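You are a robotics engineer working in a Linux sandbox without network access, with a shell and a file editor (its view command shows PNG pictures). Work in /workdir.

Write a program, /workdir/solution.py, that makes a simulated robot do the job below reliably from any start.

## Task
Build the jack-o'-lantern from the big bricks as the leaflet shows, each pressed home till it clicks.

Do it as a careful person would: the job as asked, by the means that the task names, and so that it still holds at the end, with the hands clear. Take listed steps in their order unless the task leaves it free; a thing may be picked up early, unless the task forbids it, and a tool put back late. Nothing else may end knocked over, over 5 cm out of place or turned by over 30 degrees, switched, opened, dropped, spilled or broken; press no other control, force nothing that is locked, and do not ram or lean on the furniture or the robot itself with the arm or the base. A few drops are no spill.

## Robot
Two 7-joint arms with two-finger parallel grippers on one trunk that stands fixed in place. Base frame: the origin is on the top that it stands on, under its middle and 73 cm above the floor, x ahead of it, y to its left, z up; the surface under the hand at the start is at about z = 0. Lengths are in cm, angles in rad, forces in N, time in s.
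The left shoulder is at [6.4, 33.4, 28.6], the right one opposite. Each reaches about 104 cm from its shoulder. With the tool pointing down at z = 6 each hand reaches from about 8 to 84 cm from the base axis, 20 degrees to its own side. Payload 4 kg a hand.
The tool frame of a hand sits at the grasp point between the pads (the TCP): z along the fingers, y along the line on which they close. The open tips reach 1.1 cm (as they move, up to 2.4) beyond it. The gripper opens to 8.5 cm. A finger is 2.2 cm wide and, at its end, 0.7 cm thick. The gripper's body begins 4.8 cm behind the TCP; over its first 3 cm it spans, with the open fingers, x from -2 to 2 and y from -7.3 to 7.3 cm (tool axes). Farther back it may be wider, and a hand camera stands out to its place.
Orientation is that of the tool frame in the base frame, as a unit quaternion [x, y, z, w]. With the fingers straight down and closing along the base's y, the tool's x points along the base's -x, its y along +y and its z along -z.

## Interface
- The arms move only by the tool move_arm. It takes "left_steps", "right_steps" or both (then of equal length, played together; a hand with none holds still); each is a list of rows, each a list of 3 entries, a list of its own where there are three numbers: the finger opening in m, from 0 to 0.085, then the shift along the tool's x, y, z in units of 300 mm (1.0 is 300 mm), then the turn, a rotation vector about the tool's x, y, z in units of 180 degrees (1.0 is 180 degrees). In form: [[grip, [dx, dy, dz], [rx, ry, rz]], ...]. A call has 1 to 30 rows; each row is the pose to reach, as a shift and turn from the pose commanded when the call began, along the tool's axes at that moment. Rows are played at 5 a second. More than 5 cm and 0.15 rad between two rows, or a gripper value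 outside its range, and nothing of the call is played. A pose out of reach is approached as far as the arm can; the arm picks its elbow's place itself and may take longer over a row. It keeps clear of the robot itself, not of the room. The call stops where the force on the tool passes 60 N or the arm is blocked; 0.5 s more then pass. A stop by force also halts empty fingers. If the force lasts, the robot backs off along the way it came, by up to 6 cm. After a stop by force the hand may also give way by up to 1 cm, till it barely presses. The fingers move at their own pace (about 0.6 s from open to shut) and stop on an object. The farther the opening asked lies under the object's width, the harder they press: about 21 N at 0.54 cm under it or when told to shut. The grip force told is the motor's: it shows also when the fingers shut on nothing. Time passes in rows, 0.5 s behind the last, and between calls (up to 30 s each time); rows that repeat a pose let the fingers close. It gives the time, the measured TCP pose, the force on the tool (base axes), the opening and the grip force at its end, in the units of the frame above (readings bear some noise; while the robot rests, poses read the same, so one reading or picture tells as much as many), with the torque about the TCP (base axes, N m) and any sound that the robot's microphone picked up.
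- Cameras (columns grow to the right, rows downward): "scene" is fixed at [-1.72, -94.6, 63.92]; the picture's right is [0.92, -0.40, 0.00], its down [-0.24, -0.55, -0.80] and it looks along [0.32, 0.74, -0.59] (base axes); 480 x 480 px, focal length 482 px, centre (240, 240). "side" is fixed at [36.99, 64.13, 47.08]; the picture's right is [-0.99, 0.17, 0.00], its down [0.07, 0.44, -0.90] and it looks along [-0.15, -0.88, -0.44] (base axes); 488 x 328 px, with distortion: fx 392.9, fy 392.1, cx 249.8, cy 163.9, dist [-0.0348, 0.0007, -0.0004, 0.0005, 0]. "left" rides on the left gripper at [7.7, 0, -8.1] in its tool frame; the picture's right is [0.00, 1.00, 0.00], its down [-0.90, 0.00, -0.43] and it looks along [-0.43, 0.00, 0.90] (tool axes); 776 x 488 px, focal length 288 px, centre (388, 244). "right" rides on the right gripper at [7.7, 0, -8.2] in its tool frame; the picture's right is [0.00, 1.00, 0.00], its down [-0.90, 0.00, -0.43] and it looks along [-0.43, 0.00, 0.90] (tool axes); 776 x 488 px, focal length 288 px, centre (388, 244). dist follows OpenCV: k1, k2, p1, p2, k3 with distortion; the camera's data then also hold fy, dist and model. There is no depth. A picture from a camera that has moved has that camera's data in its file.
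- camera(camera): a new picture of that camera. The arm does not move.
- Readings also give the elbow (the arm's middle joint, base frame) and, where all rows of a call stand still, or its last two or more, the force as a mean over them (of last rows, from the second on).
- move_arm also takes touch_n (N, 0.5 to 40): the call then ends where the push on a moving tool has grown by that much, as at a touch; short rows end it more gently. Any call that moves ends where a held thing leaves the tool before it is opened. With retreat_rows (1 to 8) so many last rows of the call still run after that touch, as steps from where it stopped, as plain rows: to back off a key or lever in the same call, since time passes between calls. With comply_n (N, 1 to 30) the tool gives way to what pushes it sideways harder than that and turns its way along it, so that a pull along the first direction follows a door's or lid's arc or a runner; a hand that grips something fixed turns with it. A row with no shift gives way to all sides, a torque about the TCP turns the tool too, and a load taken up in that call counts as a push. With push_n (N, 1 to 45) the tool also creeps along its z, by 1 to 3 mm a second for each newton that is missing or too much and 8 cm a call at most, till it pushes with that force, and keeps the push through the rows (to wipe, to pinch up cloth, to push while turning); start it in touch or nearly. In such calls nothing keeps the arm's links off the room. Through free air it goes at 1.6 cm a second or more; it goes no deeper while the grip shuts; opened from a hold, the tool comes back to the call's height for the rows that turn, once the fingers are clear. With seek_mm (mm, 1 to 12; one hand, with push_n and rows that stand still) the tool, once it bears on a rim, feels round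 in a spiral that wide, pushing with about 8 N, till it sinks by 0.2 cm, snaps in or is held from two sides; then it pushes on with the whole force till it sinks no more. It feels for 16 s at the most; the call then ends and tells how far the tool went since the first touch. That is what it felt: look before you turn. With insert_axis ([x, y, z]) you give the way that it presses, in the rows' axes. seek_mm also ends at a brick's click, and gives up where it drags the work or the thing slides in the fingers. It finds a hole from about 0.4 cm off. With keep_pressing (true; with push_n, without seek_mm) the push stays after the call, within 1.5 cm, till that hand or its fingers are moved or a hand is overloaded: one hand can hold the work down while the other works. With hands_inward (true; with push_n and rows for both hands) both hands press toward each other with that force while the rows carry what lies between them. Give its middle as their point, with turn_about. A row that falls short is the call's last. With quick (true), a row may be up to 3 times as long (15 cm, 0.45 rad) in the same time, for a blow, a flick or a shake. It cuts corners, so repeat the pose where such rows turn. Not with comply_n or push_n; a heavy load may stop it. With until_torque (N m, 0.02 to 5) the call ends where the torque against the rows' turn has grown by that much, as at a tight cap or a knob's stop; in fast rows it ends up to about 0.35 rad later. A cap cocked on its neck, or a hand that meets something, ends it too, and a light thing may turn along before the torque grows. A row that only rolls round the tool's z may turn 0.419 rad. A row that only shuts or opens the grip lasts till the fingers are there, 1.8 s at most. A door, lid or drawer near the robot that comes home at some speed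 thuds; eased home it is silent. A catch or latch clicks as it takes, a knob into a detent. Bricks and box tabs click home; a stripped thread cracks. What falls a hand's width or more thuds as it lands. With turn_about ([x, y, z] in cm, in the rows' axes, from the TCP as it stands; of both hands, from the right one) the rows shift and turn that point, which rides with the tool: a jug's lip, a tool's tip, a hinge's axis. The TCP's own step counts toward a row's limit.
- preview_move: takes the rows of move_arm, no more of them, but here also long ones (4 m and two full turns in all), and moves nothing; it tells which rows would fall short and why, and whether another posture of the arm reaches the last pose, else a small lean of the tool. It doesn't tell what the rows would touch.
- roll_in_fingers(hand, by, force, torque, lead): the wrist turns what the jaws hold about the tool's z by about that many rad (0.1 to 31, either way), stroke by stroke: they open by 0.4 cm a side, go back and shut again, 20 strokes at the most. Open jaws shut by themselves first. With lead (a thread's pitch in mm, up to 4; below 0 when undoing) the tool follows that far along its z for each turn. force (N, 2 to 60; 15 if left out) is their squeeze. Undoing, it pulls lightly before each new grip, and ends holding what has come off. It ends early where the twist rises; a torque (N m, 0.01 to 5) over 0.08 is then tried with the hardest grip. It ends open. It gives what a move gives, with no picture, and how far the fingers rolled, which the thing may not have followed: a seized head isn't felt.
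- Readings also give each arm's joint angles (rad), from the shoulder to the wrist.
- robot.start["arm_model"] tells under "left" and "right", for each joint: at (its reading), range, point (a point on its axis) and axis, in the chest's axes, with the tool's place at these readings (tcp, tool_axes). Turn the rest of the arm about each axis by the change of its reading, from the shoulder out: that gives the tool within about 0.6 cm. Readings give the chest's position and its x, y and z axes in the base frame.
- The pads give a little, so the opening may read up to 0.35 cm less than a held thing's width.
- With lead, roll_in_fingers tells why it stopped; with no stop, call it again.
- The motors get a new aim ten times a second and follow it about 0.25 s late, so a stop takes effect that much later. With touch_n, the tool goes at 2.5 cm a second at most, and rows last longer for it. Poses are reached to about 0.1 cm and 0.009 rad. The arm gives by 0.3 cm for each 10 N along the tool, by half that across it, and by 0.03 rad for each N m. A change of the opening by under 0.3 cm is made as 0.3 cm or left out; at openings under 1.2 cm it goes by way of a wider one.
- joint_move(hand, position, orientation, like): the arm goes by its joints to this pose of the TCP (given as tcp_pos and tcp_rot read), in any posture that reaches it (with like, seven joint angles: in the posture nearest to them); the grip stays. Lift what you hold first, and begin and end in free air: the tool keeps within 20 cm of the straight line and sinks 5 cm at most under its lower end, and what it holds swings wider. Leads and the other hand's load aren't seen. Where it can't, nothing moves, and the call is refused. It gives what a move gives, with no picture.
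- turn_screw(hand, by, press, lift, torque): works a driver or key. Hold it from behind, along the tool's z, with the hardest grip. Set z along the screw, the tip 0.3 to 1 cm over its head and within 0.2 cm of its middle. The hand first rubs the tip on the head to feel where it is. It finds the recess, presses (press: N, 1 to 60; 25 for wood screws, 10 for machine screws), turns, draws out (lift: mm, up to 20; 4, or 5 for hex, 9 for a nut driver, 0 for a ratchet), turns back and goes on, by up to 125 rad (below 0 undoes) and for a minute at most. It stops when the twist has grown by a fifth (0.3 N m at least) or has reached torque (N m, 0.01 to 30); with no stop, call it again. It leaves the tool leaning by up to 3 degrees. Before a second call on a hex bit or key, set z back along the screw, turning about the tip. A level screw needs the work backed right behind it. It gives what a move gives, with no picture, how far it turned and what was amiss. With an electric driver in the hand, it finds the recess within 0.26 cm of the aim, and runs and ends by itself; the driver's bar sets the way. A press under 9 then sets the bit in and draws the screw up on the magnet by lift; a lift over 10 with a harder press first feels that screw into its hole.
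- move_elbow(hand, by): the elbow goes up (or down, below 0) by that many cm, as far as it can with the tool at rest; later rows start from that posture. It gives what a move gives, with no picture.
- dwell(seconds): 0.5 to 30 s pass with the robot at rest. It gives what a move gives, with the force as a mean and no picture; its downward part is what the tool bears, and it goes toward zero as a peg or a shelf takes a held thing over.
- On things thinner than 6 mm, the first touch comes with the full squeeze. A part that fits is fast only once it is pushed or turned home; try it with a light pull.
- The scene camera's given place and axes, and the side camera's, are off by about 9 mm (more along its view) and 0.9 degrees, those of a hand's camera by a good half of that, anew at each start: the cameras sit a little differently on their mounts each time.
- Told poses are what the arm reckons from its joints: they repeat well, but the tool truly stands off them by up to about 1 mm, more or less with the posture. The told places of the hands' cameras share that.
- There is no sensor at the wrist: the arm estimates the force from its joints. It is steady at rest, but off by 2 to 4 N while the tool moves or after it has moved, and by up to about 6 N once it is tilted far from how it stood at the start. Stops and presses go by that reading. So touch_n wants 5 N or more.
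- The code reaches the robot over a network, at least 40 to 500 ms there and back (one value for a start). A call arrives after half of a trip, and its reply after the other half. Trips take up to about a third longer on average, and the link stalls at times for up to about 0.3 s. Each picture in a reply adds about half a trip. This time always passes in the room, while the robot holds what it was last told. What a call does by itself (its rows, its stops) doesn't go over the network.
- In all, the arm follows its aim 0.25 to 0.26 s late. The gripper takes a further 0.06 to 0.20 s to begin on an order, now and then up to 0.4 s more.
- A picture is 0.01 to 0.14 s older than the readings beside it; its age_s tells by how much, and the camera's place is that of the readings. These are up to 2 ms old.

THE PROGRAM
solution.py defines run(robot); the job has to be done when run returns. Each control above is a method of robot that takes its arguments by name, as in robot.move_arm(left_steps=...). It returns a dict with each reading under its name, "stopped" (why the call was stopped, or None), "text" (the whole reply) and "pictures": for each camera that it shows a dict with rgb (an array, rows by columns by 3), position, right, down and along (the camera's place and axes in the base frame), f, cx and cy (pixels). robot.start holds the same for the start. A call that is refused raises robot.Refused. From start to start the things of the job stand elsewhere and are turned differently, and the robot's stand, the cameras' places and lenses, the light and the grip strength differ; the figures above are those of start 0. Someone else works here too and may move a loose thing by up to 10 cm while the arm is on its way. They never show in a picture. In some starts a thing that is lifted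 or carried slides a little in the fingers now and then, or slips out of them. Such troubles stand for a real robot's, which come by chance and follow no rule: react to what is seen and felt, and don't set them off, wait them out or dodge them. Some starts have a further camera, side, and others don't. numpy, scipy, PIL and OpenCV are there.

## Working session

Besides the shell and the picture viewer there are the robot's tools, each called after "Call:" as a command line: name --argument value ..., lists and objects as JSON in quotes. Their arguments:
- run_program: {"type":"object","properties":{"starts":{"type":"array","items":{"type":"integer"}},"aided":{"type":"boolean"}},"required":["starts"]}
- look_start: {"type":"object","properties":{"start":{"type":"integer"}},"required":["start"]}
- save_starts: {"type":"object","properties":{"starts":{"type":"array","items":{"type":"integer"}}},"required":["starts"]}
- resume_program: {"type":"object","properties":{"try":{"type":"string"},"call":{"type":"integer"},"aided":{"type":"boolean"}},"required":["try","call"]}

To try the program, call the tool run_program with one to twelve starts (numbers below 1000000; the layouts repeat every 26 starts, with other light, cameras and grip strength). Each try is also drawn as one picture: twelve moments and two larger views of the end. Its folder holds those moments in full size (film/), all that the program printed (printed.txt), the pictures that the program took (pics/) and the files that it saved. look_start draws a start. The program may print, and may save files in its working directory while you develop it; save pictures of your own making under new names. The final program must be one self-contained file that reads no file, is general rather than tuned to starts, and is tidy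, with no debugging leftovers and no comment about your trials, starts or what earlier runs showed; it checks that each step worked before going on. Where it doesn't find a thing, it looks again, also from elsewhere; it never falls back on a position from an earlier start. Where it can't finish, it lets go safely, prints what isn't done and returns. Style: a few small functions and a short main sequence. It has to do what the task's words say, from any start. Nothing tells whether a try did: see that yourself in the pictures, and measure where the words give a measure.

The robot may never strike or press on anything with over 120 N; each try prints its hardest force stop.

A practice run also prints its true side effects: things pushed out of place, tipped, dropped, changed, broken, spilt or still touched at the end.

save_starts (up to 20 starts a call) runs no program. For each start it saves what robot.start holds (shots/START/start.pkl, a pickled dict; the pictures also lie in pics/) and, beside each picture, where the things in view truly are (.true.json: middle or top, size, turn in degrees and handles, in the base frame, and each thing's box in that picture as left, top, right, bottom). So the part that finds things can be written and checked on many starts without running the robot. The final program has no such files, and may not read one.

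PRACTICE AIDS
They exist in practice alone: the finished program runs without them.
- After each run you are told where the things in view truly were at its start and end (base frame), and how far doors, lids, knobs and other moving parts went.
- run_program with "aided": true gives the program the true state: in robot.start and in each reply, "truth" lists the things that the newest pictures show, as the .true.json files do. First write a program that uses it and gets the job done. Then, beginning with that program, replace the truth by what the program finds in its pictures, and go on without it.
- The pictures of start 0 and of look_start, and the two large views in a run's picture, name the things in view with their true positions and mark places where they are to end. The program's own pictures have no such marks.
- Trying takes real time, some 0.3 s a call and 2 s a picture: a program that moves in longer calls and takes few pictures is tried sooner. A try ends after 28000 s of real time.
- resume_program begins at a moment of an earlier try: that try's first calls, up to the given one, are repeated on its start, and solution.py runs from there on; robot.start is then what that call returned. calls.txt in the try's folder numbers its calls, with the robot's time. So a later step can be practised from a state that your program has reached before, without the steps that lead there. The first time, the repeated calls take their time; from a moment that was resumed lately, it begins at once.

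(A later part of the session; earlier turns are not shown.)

```bash
cd /workdir && cat src/e_plan.py
```

```text
# ---------------------------------------------------------------- planning

Plan = namedtuple("Plan", "cost arm part tcp width hold goal")
Obstacles = namedtuple("Obstacles", "loose solid")
DRAG_OPENING = 2.5
GRIP_PLACES = ((0, 0.35), (0.7, 0.35), (-0.7, 0.35), (0, 0.1))  # sideways, and the tips beyond the middle
SLANTS = (0, 15, -15, 30, -30, 40, -40, 50, -50, 60, -60)


def obstacles(room, apart=None, later=()):
    """Points on the loose parts, which may be brushed, and on everything that may not."""
    loose = [body for body in room.parts() if body is not apart]
    structure = room.structure() + placed(later, room.site())
    return Obstacles(edge_points(loose), np.vstack([edge_points(structure), room.leaflet, room.posts]))


def pose_cost(arm, room, tcp, openings, things):
    """How awkward it is to come in to this pose along the tool's axis; infinite if it can't be done."""
    cost = max(arm.strain(tcp), arm.strain(backed(tcp, APPROACH)))
    for opening in openings if cost < np.inf else ():
        boxes = hand_boxes(opening)
        corners = moved(tcp, box_corners(boxes))
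        loose = gaps(tcp, boxes, things.loose)
        solid = np.minimum(gaps(tcp, boxes, things.solid), gaps(backed(tcp, APPROACH), boxes, things.solid))
        if (room.above_ground(corners).min(1) < MARGINS / 2).any() or (solid < MARGINS).any() or (loose < 0.05).any():
            return np.inf
        off_end = np.maximum(room.mat[0, 1] - corners[..., 1], corners[..., 1] - room.mat[1, 1])[corners[..., 2] < 13]
        cost += (0.6 - loose).clip(0).max() * 2 + (2 - solid[2:]).clip(0).max() / 4 + off_end.max(initial=3) / 10 - 0.3
    return cost


def travel_cost(arm, tcp):
    away = twist_of(inv(arm.tcp) @ tcp)
    return norm(away[:3]) / 150 + norm(away[3:]) / 600 + 0.15 * min(1, norm(away[:3]) / 10 + norm(away[3:]) / 30)


def building_holds(seat):
    """Tool poses, in the part's frame, that leave the fingers clear of the neighbours and press over the support."""
    shape, outward = seat.shape, np.sign(seat.pose[0, 3] * seat.pose[0, 0])
    best = {ORANGE_1: 0.5, ORANGE_2: -0.35, SLOPE: -0.25}.get(shape, 0) * outward
    slides = [0, -0.8, 0.8] if shape.half[0] > 2 else [0]
    height = (0.65 if shape.height == BRICK else 0.1) + tip_depth(2 * shape.half[1])
    return [(abs(slide), tool_at((best + slide, 0, height), yaw)) for slide in slides for yaw in (0, 180)]


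def studs_pressed(shape, hold):
    """How many studs the nearly shut fingertips bear on; on too few they may dig in."""
    return sum(abs(stud[0] - hold[0, 3]) < 1.3 for stud in shape.studs)


def seat_holds(arms, room, site, seat):
    """The arms and holds with which a seat can be reached, with their costs."""
    things = Obstacles(np.empty((0, 3)), np.vstack([room.leaflet, room.posts]))
    for arm, (cost, hold) in itertools.product(arms, building_holds(seat)):
        cost += pose_cost(arm, room, site @ seat.pose @ hold, [2 * seat.shape.half[1] + SPARE], things)
        if cost < np.inf:
            yield cost, arm, hold


def building_plans(room, part, holds, later=()):
    """The ways to take a part straight from where it lies to a seat that is reached with these holds."""
    things, width = obstacles(room, part, later), 2 * part.shape.half[1]
    for (cost, arm, hold), turn in itertools.product(holds, np.arange(0, 360, 360 / part.shape.turns)):
        tcp = part.pose @ pose(turn=(0, 0, turn)) @ hold
        if lean_of(part.pose) < 30:
            cost += pose_cost(arm, room, tcp, [width + SPARE, width], things) + travel_cost(arm, tcp)
            if cost < np.inf:
                yield Plan(cost, arm, part, tcp, width, inv(hold), None)


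def next_holds(arms, room, shape):
    """The holds for the next seat of this kind; all of them as long as that seat is out of reach."""
    seat = next(seat for seat in room.to_build() + SEATS if seat.shape is shape)
    return list(seat_holds(arms, room, room.site(), seat)) or [(cost, arm, hold) for arm in arms
                                                               for cost, hold in building_holds(seat)]


def flips_needed(shape, T):
    """How many quarter turns in the fingers it takes to stand a part upright."""
    y, z = T[2, 1:3]
    return 0 if z > 0.7 else 2 if z < -0.7 or shape is SLOPE and abs(y) > 0.7 else 1


def off_ground(room, tcp, width):
    """The pose, raised as far as the fingertips need."""
    tips = moved(tcp, box_corners(hand_boxes(width)[:2]))
    return raised(tcp, max(0, 0.13 - room.above_ground(tips).min()))


def ways_down(shape, hold, flips):
    """The faces on which a held part can be put down so that it lies so many flips from upright."""
    faces = [UPRIGHT, ON_END, ON_SIDE, ON_OTHER_SIDE] + ([] if shape is SLOPE else [ON_OTHER_END, UPSIDE_DOWN])
    return [face for face in faces if flips_needed(shape, face) == flips
            and (face @ inv(hold))[2, 2] < -0.48 and abs((face @ inv(hold))[2, 1]) < 0.3]


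def moving_grips(arms, room, part, flips):
    """Grips at any slant on a part that lies in any way, after which it can be left so many flips from upright."""
    shape, at = part
    things = obstacles(room, part)
    for axis, sign, pitch, (slide, depth) in itertools.product((1, 0, 2), (1, -1), SLANTS, GRIP_PLACES):
        across, (centre, extent) = sign * at[:3, axis], shape.between_faces(axis)
        width = 2 * extent[axis]
        rise = np.degrees(np.arcsin(across[2].clip(-1, 1)))
        level = tool_at(moved(at, centre), heading(across) + 90) @ pose(turn=(-rise, 0, 0))
        aligned = backed(level @ pose((slide, 0, 0), (0, pitch, 0)), tip_depth(width) - depth)
        if abs(across[2]) > 0.5 or not ways_down(shape, inv(aligned) @ at, flips):
            continue
        aligned = off_ground(room, aligned, width)
        local = moved(inv(aligned) @ at, centre + extent * lattice(*[np.linspace(-0.9, 0.9, 9)] * 3))
        area = ((abs(local[:, 0]) < 1.1) & (local[:, 2] < tip_depth(width))).mean() * 8 * extent.prod() / width
        for arm, roll in itertools.product(arms, (0, 15, -15)) if area > 0.25 else ():
            tcp = off_ground(room, aligned @ pose((0, 0, 2), (roll, 0, 0)) @ pose((0, 0, -2)), width)
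            cost = (pitch / 60) ** 2 + abs(roll) / 15 + abs(slide) / 7 + 0.3 / area + width / 10 + (axis == 2)
            cost += pose_cost(arm, room, tcp, [width + SPARE, width], things) + travel_cost(arm, tcp)
            if cost < np.inf:
                yield Plan(cost, arm, part, tcp, width, inv(aligned) @ at, None)


def free_spots(room, part, keep_clear=()):
    """Places on the mat with room for the fingers round a part, the nearest and roomiest first."""
    (near_edge, low), (far_edge, high) = room.mat
    spots = lattice(np.arange(near_edge + 4, far_edge - 6, 2), np.arange(low + 5, high - 5, 2))
    round_site = moved(room.site(), lattice(np.arange(-11, 12), np.arange(-7, 8), [0]))
    taken = np.vstack([obstacles(room, part).loose, round_site, *keep_clear])
    space = cKDTree(taken[:, :2]).query(spots)[0] - norm(part.shape.half)
    cost = norm(spots - middle_of(part)[:2], axis=1) / 30 + (4 - space).clip(0) / 2
    return [spots[k] for k in np.argsort(cost) if space[k] > 1.5]


def handy(arms, room, part, holds):
    """Whether a part that lay like this could be built in, or else be turned toward upright."""
    flips = flips_needed(part.shape, part.pose)
    return any(moving_grips(arms, room, part, flips - 1) if flips else building_plans(room, part, holds))


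def setting_down(arms, room, plan, flips, spots, holds):
    """The plan with a goal that leaves its part in a handy place, so many flips from upright; None if there is none."""
    arm, part, things = plan.arm, plan.part, obstacles(room, plan.part)
    spots = [xy for xy in spots if norm(xy - arm.shoulder[:2]) < 75
             and any(32 < norm(xy - builder.shoulder[:2]) < 64 for _, builder, _ in holds)]
    for xy, rest in itertools.product(spots[:60], ways_down(part.shape, plan.hold, flips)):
        bodies = [resting(part.shape, pose(turn=(0, 0, yaw)) @ rest, xy, MAT_TOP) for yaw in range(0, 360, 30)]
        goals = [off_ground(room, body.pose @ inv(plan.hold), plan.width) for body in bodies]
        for goal in sorted(goals, key=lambda T: arm.strain(T) + travel_cost(arm, T))[:6]:
            cost, fall = pose_cost(arm, room, goal, [plan.width + SPARE], things), (goal @ plan.hold - bodies[0].pose)[2, 3]
            if cost < 1 and handy(arms, room, Body(part.shape, goal @ plan.hold), holds):
                return plan._replace(cost=plan.cost + cost + fall, goal=goal)
    return None


def moving_plan(arms, room, part, keep_clear=()):
    """A good way to take a part and put it down somewhere better; None if there is none."""
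    spots, holds = free_spots(room, part, keep_clear), next_holds(arms, room, part.shape)
    for flips in range(flips_needed(part.shape, part.pose) + 1):
        grips = sorted(moving_grips(arms, room, part, flips), key=lambda plan: plan.cost)[:25]
        plans = filter(None, (setting_down(arms, room, plan, flips, spots, holds) for plan in grips))
        best = min(itertools.islice(plans, 3), key=lambda plan: plan.cost, default=None)
        if best:
            return best
    return None


def off_mat(site):
    """Whether the plate lies flat on the table, below the mat's edge."""
    return moved(site, BASE.outline[:8])[:, 2].max() < PLATE + MAT_TOP / 2


def levelled(site, level=MAT_TOP):
    return pose((*site[:2, 3], level), (0, 0, heading(site[:3, 0])))


def reach_cost(arms, room, site, seat):
    return min((cost for cost, _, _ in seat_holds(arms, room, site, seat)), default=np.inf)


def good_site(arms, room, site, margin):
    """Whether the plate lies flat on the mat, bears a push on the whole wall, and has all empty seats in easy reach."""
    footprint = moved(site, lattice((-6.4, 6.4), (-1.6, 1.6), [0]))
    if lean_of(site) > 2 or room.inside_mat(footprint[:, :2]).min() < 0.5 + 5 * margin:
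        return False
    return all(reach_cost(arms, room, site, seat) < 1.3 - margin for seat in room.to_build())


def swept(site, shift):
    """Points on the ground that the plate passes over."""
    area = moved(site, lattice(np.linspace(-8, 8, 17), np.linspace(-4.8, 4.8, 11), [0]))
    return np.vstack([area + shift * share for share in np.linspace(0.2, 1, 5)])


def lying_on(room, area):
    tree = cKDTree(area[:, :2])
    return [part for part in room.parts() if tree.query(edge_points([part])[:, :2])[0].min() < 0.8]


def plate_shift(arms, room):
    """The shortest way to a good site that crosses the fewest parts."""
    site = levelled(room.site())
    shifts = [shift for shift in lattice(np.arange(-20, 21, 2.0), np.arange(-20, 21, 2.0), [0])
              if room.inside_mat(moved(pose(shift) @ site, BASE.outline)[:, :2]).min() > 0.5]
    for shift in sorted(shifts, key=lambda shift: norm(shift) + 5 * len(lying_on(room, swept(site, shift)))):
        if good_site(arms, room, pose(shift) @ site, 0.6):
            return shift
    raise Stuck("there is no place to build")


def dragging_plans(arms, room, shift):
    """Ways to set two fingertips between the plate's studs, where it lies over the mat, and to draw it along."""
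    things, site = Obstacles(obstacles(room).loose, np.vstack([room.leaflet, room.posts])), room.site()
    for arm, spot, yaw, pitch in itertools.product(arms, lattice(np.arange(-4, 5), np.arange(-2, 3)) * PITCH,
                                                   range(0, 360, 90), (0, 25, -25, 40, -40)):
        tips = site @ tool_at((*spot, PLATE + 1.1 * abs(np.sin(np.radians(pitch)))), yaw)
        under = moved(tips, lattice([0], (-PITCH, PITCH), [0]))
        depth = room.inside_mat(under[:, :2]).min()
        if depth < -1 or (abs(moved(inv(site), under)[:, :2]) > BASE.half - 1).any():
            continue
        tcp = backed(tool_at(tips[:3, 3], heading(tips[:3, 0])) @ pose(turn=(0, pitch, 0)), tip_depth(DRAG_OPENING))
        cost = (pitch / 40) ** 2 + max(0, 2 - depth) + norm(spot) / 8
        goal = pose(shift) @ tcp
        cost += sum(pose_cost(arm, room, raised(end, 0.3), [DRAG_OPENING], things) for end in (tcp, goal))
        if cost < np.inf:
            yield Plan(cost, arm, None, tcp, DRAG_OPENING, None, goal)


def carrying_plans(arms, room, shift):
    """Ways to take the plate by the most central of its topmost parts and to stand it level on the mat."""
    seat = min(topmost(room.built), key=lambda seat: abs(seat.pose[0, 3]))
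    for cost, arm, hold in seat_holds(arms, room, room.site(), seat):
        tcp, goal = (site @ seat.pose @ hold for site in (room.site(), pose(shift) @ levelled(room.site())))
        if arm.strain(goal) < np.inf:
            yield Plan(cost + arm.strain(goal), arm, None, tcp, 2 * seat.shape.half[1], None, goal)


def viewpoints(arm, room, point, distances):
    """Tool poses from which the camera has the point in the open part of its picture."""
    things = obstacles(room)
    for yaw, pitch, roll, distance in itertools.product(range(0, 360, 30), (0, -20, 20, -40), (0, -20, 20), distances):
        tcp = tool_at(point, yaw) @ pose(turn=(roll, pitch, 0)) @ pose((-3.5, 0, -distance))
        if arm.strain(tcp) < 0.6 and gaps(tcp, hand_boxes(WIDE), np.vstack(things)).min() > 3:
            eye = moved(tcp, np.array([7.7, 0, -8]))
            if eye[2] - point[2] > 0.75 * norm(eye - point) and tcp[0, 3] > arm.shoulder[0] + 3:
                yield tcp


def most_different(poses, first, count):
    chosen, weights = [first], (2, 2, 2, 1, 1, 0.5)
    for _ in range(min(count, len(poses))):
        chosen.append(max(poses, key=lambda T: min(norm(twist_of(inv(other) @ T) * weights) for other in chosen)))
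    return chosen[1:]


def route(arm, room, goal):
    """A path to the goal that is raised wherever the hand, or what it holds, would come near anything."""
    things, boxes = obstacles(room), arm.boxes()
    points = np.vstack([things.loose, edge_points(room.structure()), room.leaflet])
    top = edge_points(room.structure())[:, 2].max()

    def lift_for(tcp):
        floor = max(4, top + 0.5) if norm(tcp[:2, 3] - room.site()[:2, 3]) < 20 else 4
        for lift in np.arange(0, 30):
            at = raised(tcp, lift)
            if gaps(at, boxes, points).min() > 1.5 and moved(at, box_corners(boxes))[..., 2].min() > floor:
                return lift
        return 0

    path = arm.sweep(goal)
    lifts = [lift_for(tcp) for tcp in path]
    lifts = [max(lifts[max(0, k - 1):k + 2]) for k in range(len(path))]
    return [raised(tcp, lift) for tcp, lift in zip(path, lifts)] + [goal]
```

```bash
cd /workdir && cat src/c_arm.py src/a_shapes.py
```

```text
# ---------------------------------------------------------------- hands and arms

UPPER_ARM, FOREARM, HAND = 42.1, 31.4, 31.0
DOWN = pose(turn=(180, 0, 0))
WIDE, SPARE, SQUEEZE, APPROACH = 8.5, 1.1, 1.2, 5.5
GIVE = 0.06  # cm for each N along the tool
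MARGINS = np.array([0.1, 0.1, 0.2, 0.2, 0.4, 0.4, 0.5, 0.5, 0.5, 0.8, 0.8])


class Blocked(Exception):
    """A move or a step did not go as planned; the job may go on in another way."""


class Stuck(Exception):
    """The job cannot go on."""


def tip_depth(opening):
    """How far the fingertips reach beyond the TCP."""
    return np.interp(opening, (0, 2, 3.2, 4.6, 5.7, 7, WIDE), (2.42, 2.42, 2.34, 2.14, 1.9, 1.58, 1.1))


def hand_boxes(opening):
    """Boxes (low corner, high corner) round the hand: tips, fingers and links in pairs, then palm, wrist, camera."""
    y, tip = opening / 2, tip_depth(opening)
    pairs = [(1.1, y + 0.8, tip - 1.2, tip), (1.2, y + 1.8, tip - 4, tip - 1.2),
             (2, y + 3.2, tip - 6, tip - 4), (2, 5.3 + y / 2, -8.5, tip - 6)]
    boxes = [((-x, min(s * y, s * out), back), (x, max(s * y, s * out), front))
             for x, out, back, front in pairs for s in (-1, 1)]
    return np.array(boxes + [((-2, -4.7, -8.5), (2, 4.7, -4.8)), ((-5.6, -4.7, -35), (4.7, 4.7, -8)),
                             ((0, -3.5, -18), (9.7, 3.5, -8))])


def box_planes(box):
    return np.column_stack([np.vstack([-np.eye(3), np.eye(3)]), np.concatenate([box[0], -box[1]])])


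def box_corners(boxes):
    return np.array([list(itertools.product(*zip(*box))) for box in boxes])


def gaps(tcp, boxes, points):
    """The distance from each of the hand's boxes to the nearest point."""
    local = moved(inv(tcp), points[norm(points[:, :2] - tcp[:2, 3], axis=1) < 32])
    outside = np.maximum(boxes[:, :1] - local, local - boxes[:, 1:]).clip(0)
    return norm(outside, axis=2).min(1, initial=99)


def tool_at(xyz, yaw, tilt=(0, 0, 0)):
    """The tool pointing down with its camera toward yaw, then tilted."""
    return pose(xyz, tilt) @ pose(turn=(0, 0, yaw)) @ DOWN


def yaw_and_tilt(tcp):
    axis = np.cross(tcp[:3, 2], (0, 0, 1))
    tilt = axis / max(norm(axis), 1e-9) * (180 - lean_of(tcp))
    return heading((pose(turn=-tilt) @ tcp)[:3, 0]), tilt


def raised(T, height):
    return pose((0, 0, height)) @ T


def backed(tcp, distance):
    return tcp @ pose((0, 0, -distance))


class Link:
    """Passes calls on to the robot and counts the joints that it has heard click home and not pop off again."""

    def __init__(self, robot):
        self.robot, self.joints = robot, 0

    def call(self, control, **arguments):
        try:
            reply = getattr(self.robot, control)(**arguments)
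        except self.robot.Refused as refusal:
            raise Blocked(f"the robot refused a call: {refusal}") from refusal
        heard = " ".join(line for line in reply["text"].splitlines() if line.startswith("heard"))
        self.joints += heard.count("click") - heard.count("pop")
        return reply


class Arm:
    def __init__(self, link, start, side):
        self.link, self.side, self.sign = link, side, 1 if side == "left" else -1
        self.shoulder = np.add(start["chest position"], start["arm_model"][side]["point"][1])
        self.posts = [np.zeros(2)] + [np.array(model["point"][0][:2]) for model in start["arm_model"].values()]
        self.mount = np.eye(4)
        self.grip = WIDE
        self.load, self.sure = None, False
        self.barred = []
        self.read(start)
        self.aim = self.tcp

    def read(self, reply):
        turn = Rotation.from_quat(reply[f"{self.side}_tcp_rot"]).as_rotvec(degrees=True)
        self.tcp = pose(reply[f"{self.side}_tcp_pos"], turn)
        self.opening = reply[f"{self.side}_gripper_width"]
        self.force = -np.dot(reply[f"{self.side}_ft_force"], self.tcp[:3, 2])
        self.angles = np.array(reply[f"{self.side}_joint angles"])
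        return reply

    def rows(self, path):
        back = inv(self.aim)
        return [[self.grip / 100, list(twist[:3] / 30), list(twist[3:] / 180)]
                for twist in (twist_of(back @ T) for T in path)]

    def play(self, path, **options):
        """Plays one row for each pose. Rows count from the commanded pose, round which the measured one scatters."""
        reply = self.read(self.link.call("move_arm", **{f"{self.side}_steps": self.rows(path)}, **options))
        off = twist_of(inv(path[-1]) @ self.tcp)
        self.aim = path[-1] @ pose(0.3 * off[:3], 0.3 * off[3:]) if near(path[-1], self.tcp, 0.15, 1) else self.tcp
        return reply

    def steps(self, path, stride=4.5):
        """The path in steps that are short enough for one row each."""
        out = []
        for a, b in zip([self.aim, *path], path):
            shift, turn = b[:3, 3] - a[:3, 3], turn_of(b @ inv(a))
            count = int(max(norm(shift) / stride, norm(turn) / 8)) + 1
            for part in np.arange(1, count + 1) / count:
                out.append(pose(turn=turn * part) @ a)
                out[-1][:3, 3] = a[:3, 3] + shift * part
        return out

    def follow(self, path, stride=4.5):
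        """Moves along a path through free air."""
        steps = self.steps(path, stride)
        while steps:
            chunk = list(itertools.takewhile(lambda T: norm(turn_of(inv(self.tcp) @ T)) < 170, steps[:28]))
            reply = self.play(chunk)
            steps = steps[len(chunk):]
            if not reply["stopped"] and not near(self.tcp, chunk[-1], 0.3, 1.5):
                reply = self.play(self.steps(chunk[-1:])[:28])
            if reply["stopped"] or not near(self.tcp, chunk[-1], 1, 3):
                log('  short', ' | '.join(l for l in reply['text'].split('\n') if 'short' in l or 'joint angles' in l and self.side in l or 'stopped' in l)[:400], 'aim', chunk[-1][:3, 3].round(1), 'strain', [round(self.strain(T), 1) for T in chunk[::4] + chunk[-1:]], 'tilt', round(180 - lean_of(chunk[-1]))) #dbg
                self.barred.append(path[-1])
                reason = (reply["stopped"] or "out of reach").split(";")[0]
                raise Blocked(f"the {self.side} hand did not get through: {reason}")

    def unwind(self):
        """Where the arm has wound itself up to the end of a joint, lifts the hand and goes back to the usual posture."""
        if abs(self.angles[[0, 2, 4]]).max() > 2.85:
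            self.play(self.steps([raised(self.tcp, 30 - self.tcp[2, 3])]))
            way = np.clip(heading(self.span(self.tcp)), -70, 70)
            goal = tool_at((*self.shoulder[:2], 30), way) @ pose((38, 0, 0))
            log('UNWIND', self.angles, self.tcp[:3, 3].round(), goal[:3, 3].round()) #dbg
            self.read(self.link.call("joint_move", hand=self.side, position=list(goal[:3, 3]),
                                     orientation=list(Rotation.from_matrix(goal[:3, :3]).as_quat()),
                                     like=[-self.sign * np.radians(way), 0.3, 0, 1.6, 0, 1.2, 0]))
            self.aim = self.tcp
            log('  unwound', self.angles, self.tcp[:3, 3].round()) #dbg

    def feel(self, goal, force=8):
        """Moves slowly to the goal; tells whether a touch ended the move."""
        return bool(self.play(self.steps([goal], 0.25), touch_n=force)["stopped"])

    def lower(self):
        """Goes straight down until something is touched."""
        for _ in range(int(self.tcp[2, 3] / 2) - 1):
            if self.feel(raised(self.aim, -2)):
                return

    def jaws(self, opening):
        self.grip = float(np.clip(opening, 0, WIDE))
        self.read(self.link.call("move_arm", **{f"{self.side}_steps": self.rows([self.aim])}))

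    def push(self, force):
        self.play([self.aim] * 4, push_n=force)
        self.aim = backed(self.tcp, -GIVE * max(self.force, 0))

    def boxes(self):
        """The boxes round the hand and round what it holds."""
        if self.load is None:
            return hand_boxes(self.opening)
        outline = moved(self.load.pose, self.load.shape.outline)
        return np.array([*hand_boxes(self.opening), (outline.min(0), outline.max(0))])

    def look(self, around=()):
        """Takes a picture; what the hand holds is found in it again and then masked like the fingers."""
        picture = self.link.call("camera", camera=self.side)["pictures"][self.side]
        view = View(picture, self.mount, [(box_planes(box), self.tcp) for box in hand_boxes(self.opening)[:-2]])
        if self.load:
            self.find_load(view, around)
            view.blockers.append((self.load.shape.planes, self.tcp @ self.load.pose))
        return view

    def lost_load(self):
        return self.opening < self.grip + SQUEEZE / 2

    def find_load(self, view, around):
        """Fits the held part, which may have slid and which the bodies around it may hide in part."""
        shape, hold = self.load
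        across = abs(hold[1, :3]) > 0.7
        leeway = [*np.where(across, 0.1, 0.3), *np.where(across, 4, 0.7)]
        best = None
        for x, z, pitch in itertools.product((0, 0.5, -0.5), (0, 0.5, -0.5, 1), (0, 12, -12, 25, -25)):
            guess = self.tcp @ pose((x, 0, z + 1.8), (0, pitch, 0)) @ pose((0, 0, -1.8)) @ hold
            result = fit([Body(shape, np.eye(4))], guess, [view], leeway, around)
            if best is None or result.score > best.score + 8:
                best = result
            if best.share > 0.8:
                break
        self.sure = best.share > 0.45
        log('  hold', twist_of(inv(self.tcp @ hold) @ best.pose).round(2), round(best.share, 2), best.score, self.opening) #dbg
        if self.sure:
            self.load = Body(shape, inv(self.tcp) @ best.pose)

    def span(self, tcp):
        """From the shoulder to the wrist."""
        return backed(tcp, HAND)[:3, 3] - self.shoulder

    def strain(self, tcp):
        """0 for an easy posture, up to about 1 near the joints' limits, infinite beyond them."""
        span, z = self.span(tcp), tcp[:3, 2]
        length = norm(span)
        behind = (abs(heading(span)) - 92) / 30
        if not 26.5 < length < 72.3 or behind > 1 or any(near(barred, tcp, 2.5, 12) for barred in self.barred):
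            return np.inf
        up = np.array([0, 0, 1]) - span * span[2] / length ** 2
        out = (UPPER_ARM ** 2 - FOREARM ** 2 + length ** 2) / (2 * length)
        elbow = span * out / length + up / norm(up) * np.sqrt(UPPER_ARM ** 2 - out ** 2)
        forearm = (span - elbow) / FOREARM
        upright = min(0.7, (5 - elbow[:2] @ span[:2] / norm(span[:2])) / 7)
        bend = np.degrees(np.arccos(forearm @ z))
        outward = forearm - z * (forearm @ z)
        roll = abs(heading(outward @ tcp[:3, :2]))
        if not 10 < bend < 110 or roll > 160 or np.cross(span, (0, 0, 1)) @ np.cross(z, forearm) < 0:
            return np.inf
        return max(0, upright, behind, (32 - length) / 6, (length - 67) / 5, (26 - bend) / 16, (bend - 95) / 15,
                   (roll - 125) / 35)

    def sweep(self, goal):
        """Poses from here to the goal that turn the way the wrist can and swing round the front of the robot's posts."""
        ends = []
        for tcp, roll in ((self.tcp, -self.sign * np.degrees(self.angles[6])), (goal, 0)):
            yaw, tilt = yaw_and_tilt(tcp)
            about = heading(self.span(tcp)) + roll
            ends.append(np.array([*tcp[:3, 3], *tilt, about + wrapped(yaw - about)]))
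        change = ends[1] - ends[0]
        count = int(max(norm(change[:3]) / 3.5, norm(change[3:]) / 7.5)) + 1
        path = [tool_at(state[:3], state[6], state[3:6]) for state in np.linspace(*ends, count + 1)]
        for post, back, radius in [(post, 8, 20) for post in self.posts] + [(self.shoulder[:2], HAND, 31)]:
            offsets = [backed(tcp, back)[:2, 3] - post for tcp in path]
            bearings = [heading(offset) for offset in offsets]
            if abs(np.diff(bearings)).max() > 180:
                bearings = np.linspace(bearings[0], bearings[-1], count + 1)
            for k, (offset, bearing) in enumerate(zip(offsets, np.radians(bearings))):
                least = min(radius, norm(offsets[0]) + 2 * k, norm(offsets[-1]) + 2 * (count - k))
                path[k][:2, 3] += max(least, norm(offset)) * np.array([np.cos(bearing), np.sin(bearing)]) - offset
        return path
"""Builds the leaflet's jack-o'-lantern from the big bricks, guided by the two hand cameras.

Lengths are in cm, angles in degrees, poses are 4x4 matrices in the base frame.
"""
import contextlib
import itertools
from collections import namedtuple

import cv2
import numpy as np
from scipy.ndimage import gaussian_filter, maximum_filter
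from scipy.optimize import least_squares
from scipy.spatial import ConvexHull, cKDTree
from scipy.spatial.transform import Rotation

PITCH, BRICK, PLATE = 1.6, 1.92, 0.64
STUD_HEIGHT, STUD_RADIUS, HOLE_RADIUS, WALL, LIP = 0.43, 0.47, 0.28, 0.3, 0.7
MAT_TOP = 0.9
AROUND = np.array([(np.cos(t), np.sin(t), 0) for t in np.arange(8) * np.pi / 4])


# ---------------------------------------------------------------- poses

def pose(xyz=(0, 0, 0), turn=(0, 0, 0)):
    """The pose with this position and this rotation vector."""
    T = np.eye(4)
    T[:3, :3] = Rotation.from_rotvec(np.array(turn, float), degrees=True).as_matrix()
    T[:3, 3] = xyz
    return T


def turn_of(T):
    return Rotation.from_matrix(T[:3, :3]).as_rotvec(degrees=True)


def twist_of(T):
    return np.concatenate([T[:3, 3], turn_of(T)])


def near(a, b, distance, angle):
    off = twist_of(inv(a) @ b)
    return norm(off[:3]) < distance and norm(off[3:]) < angle


def moved(T, points):
    return points @ T[:3, :3].T + T[:3, 3]


def heading(vector):
    return np.degrees(np.arctan2(vector[1], vector[0]))


def lean_of(T):
    """How far the pose's z axis is off the vertical."""
    return np.degrees(np.arccos(np.clip(T[2, 2], -1, 1)))


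def wrapped(angle):
    return (angle + 180) % 360 - 180


def lattice(*axes):
    return np.stack(np.meshgrid(*axes, indexing="ij"), -1).reshape(-1, len(axes))


inv, norm = np.linalg.inv, np.linalg.norm


# ---------------------------------------------------------------- parts

class Shape:
    """A convex prism along y with studs; its origin is the middle of its underside."""

    def __init__(self, name, colour, cols, rows, height, top="studs"):
        self.name, self.colour, self.height, self.top = name, colour, height, top
        self.half = a, b = np.array([cols, rows]) * PITCH / 2 - 0.03
        crest = [(a, LIP), (0, height)] if top == "slope" else [(a, height)]
        profile = [(-a, 0), (a, 0), *crest, (-a, height)]
        front, back = (np.array([(x, y, z) for x, z in profile]) for y in (-b, b))
        self.planes = np.unique(ConvexHull([*front, *back]).equations.round(6), axis=0)
        stud_cols = {"studs": cols, "slope": 1, "smooth": 0}[top]
        self.studs = [np.array([(i - (cols - 1) / 2) * PITCH, (j - (rows - 1) / 2) * PITCH, height + STUD_HEIGHT])
                      for i in range(stud_cols) for j in range(rows)]
        self.outline = np.vstack([front, back, *(stud + STUD_RADIUS * AROUND for stud in self.studs)])
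        self.middle, self.extent = np.array([0, 0, height / 2]), np.array([a, b, height / 2])
        self.turns = 1 if top == "slope" else 4 if cols == rows else 2

        # Edge samples: point, direction, and whether it lies on the rim of a dark hole, in a stud or in a tube below.
        hollow = np.array([(1, 1, 0), (1, -1, 0), (-1, -1, 0), (-1, 1, 0)]) * (a - WALL, b - WALL, 0)
        tubes = (lattice(range(1, cols), range(1, rows), [0]) - (cols / 2, rows / 2, 0)) * PITCH if rows == 2 else []
        sides = [side for loop in (front, back, hollow) for side in zip(loop, np.roll(loop, 1, 0))]
        samples = []
        for p, q in [*zip(front, back), *sides]:
            count = max(1, round(norm(q - p) / 0.3))
            samples += [(*(p + (q - p) * (k + 0.5) / count), *(q - p) / norm(q - p), 0) for k in range(count)]
        samples += [(*(stud + HOLE_RADIUS * r), -r[1], r[0], 0, 1) for stud in self.studs for r in AROUND]
        samples += [(*(tube + STUD_RADIUS * r), r[1], -r[0], 0, 1) for tube in tubes for r in AROUND]
        self.edges = np.array(samples)
        self.edge_faces = self.edges[:, :3] @ self.planes[:, :3].T + self.planes[:, 3] > -0.01

    def between_faces(self, axis):
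        """The middle and the half size of the box in which the part has two opposite faces across this axis."""
        low, high = np.array([*-self.half, 0]), np.array([*self.half, self.height])
        if axis == 2 and self.studs:
            high[2] += STUD_HEIGHT
        if self.top == "slope":
            high = np.minimum(high, [(np.inf, np.inf, LIP), (0.8, np.inf, np.inf), (0, np.inf, np.inf)][axis])
        return (low + high) / 2, (high - low) / 2


class Body(namedtuple("Body", "shape pose")):
    """A part in a pose; it equals only itself."""

    __eq__, __hash__ = object.__eq__, object.__hash__


BASE = Shape("base plate", "green", 10, 6, PLATE)
ORANGE_1, ORANGE_2, ORANGE_3, ORANGE_4 = (Shape(f"orange 2x{n}", "orange", n, 2, BRICK) for n in (1, 2, 3, 4))
BLACK_2, BLACK_4 = (Shape(f"black 2x{n}", "black", n, 2, BRICK) for n in (2, 4))
YELLOW = Shape("yellow 2x2", "yellow", 2, 2, BRICK)
SLOPE = Shape("orange slope", "orange", 2, 2, BRICK, "slope")
LEAF = Shape("green 2x3 plate", "green", 3, 2, PLATE)
STALK = Shape("brown 2x2", "brown", 2, 2, BRICK)
TILE = Shape("brown tile", "brown", 2, 2, PLATE, "smooth")

# The leaflet, step by step: each part with its middle, in studs from the middle of the base plate.
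COURSES = [
    [(ORANGE_3, -1.5), (ORANGE_3, 1.5)],
    [(BLACK_4, 0), (ORANGE_2, -3), (ORANGE_2, 3)],
    [(YELLOW, 0), (ORANGE_3, -2.5), (ORANGE_3, 2.5)],
    [(ORANGE_2, 0), (BLACK_2, -2), (BLACK_2, 2), (ORANGE_1, -3.5), (ORANGE_1, 3.5)],
    [(ORANGE_4, 0), (SLOPE, -3), (SLOPE, 3)],
    [(LEAF, -0.5)],
    [(STALK, 0)],
    [(TILE, 0)],
]
LEVELS = PLATE + np.cumsum([0] + [course[0][0].height for course in COURSES])
SEATS = [Body(shape, pose((at * PITCH, 0, level), (0, 0, 180 * (shape is SLOPE and at < 0))))
         for course, level in zip(COURSES, LEVELS) for shape, at in course]
KINDS = list(dict.fromkeys(seat.shape for seat in SEATS))


def placed(bodies, T):
    return [Body(shape, T @ at) for shape, at in bodies]


def middle_of(body):
    return moved(body.pose, body.shape.middle)


def edge_points(bodies):
    return np.vstack([np.empty((0, 3))] + [moved(at, shape.edges[:, :3]) for shape, at in bodies])


def studs_under(seat):
    studs = [moved(inv(seat.pose) @ at, stud) for shape, at in (Body(BASE, np.eye(4)), *SEATS) for stud in shape.studs]
    return int((abs(np.array(studs) - (0, 0, STUD_HEIGHT)) < (*seat.shape.half, 0.1)).all(1).sum())


def topmost(seats):
    """Those of the seats that no other one covers."""
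    return [seat for seat in seats if not any(
        at[2, 3] > seat.pose[2, 3] and abs(at[0, 3] - seat.pose[0, 3]) < shape.half[0] + seat.shape.half[0]
        for shape, at in seats)]


def inside(body, points):
    return (moved(inv(body.pose), points) @ body.shape.planes[:, :3].T + body.shape.planes[:, 3]).max(1) < 0


def facing(body, eye):
    """Which of the body's edge samples lie on a face that the eye sees at more than a grazing angle."""
    rays = moved(inv(body.pose), eye) - body.shape.edges[:, :3]
    return (rays @ body.shape.planes[:, :3].T * body.shape.edge_faces).max(1) > 0.15 * norm(rays, axis=1)


def hidden(points, eye, solids):
    """Which points are hidden from the eye by any of the solids, each given as (planes, pose)."""
    out = np.zeros(len(points), bool)
    for planes, T in solids:
        back = inv(T)
        local = moved(back, points)
        height = local @ planes[:, :3].T + planes[:, 3] + 0.015
        rate = (moved(back, eye) - local) @ planes[:, :3].T + 1e-12
        cross = -height / rate
        enter = np.where(rate < 0, cross, 0).max(1).clip(0)
        leave = np.where(rate > 0, cross, 1).min(1)
        out |= enter < leave
    return out
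```

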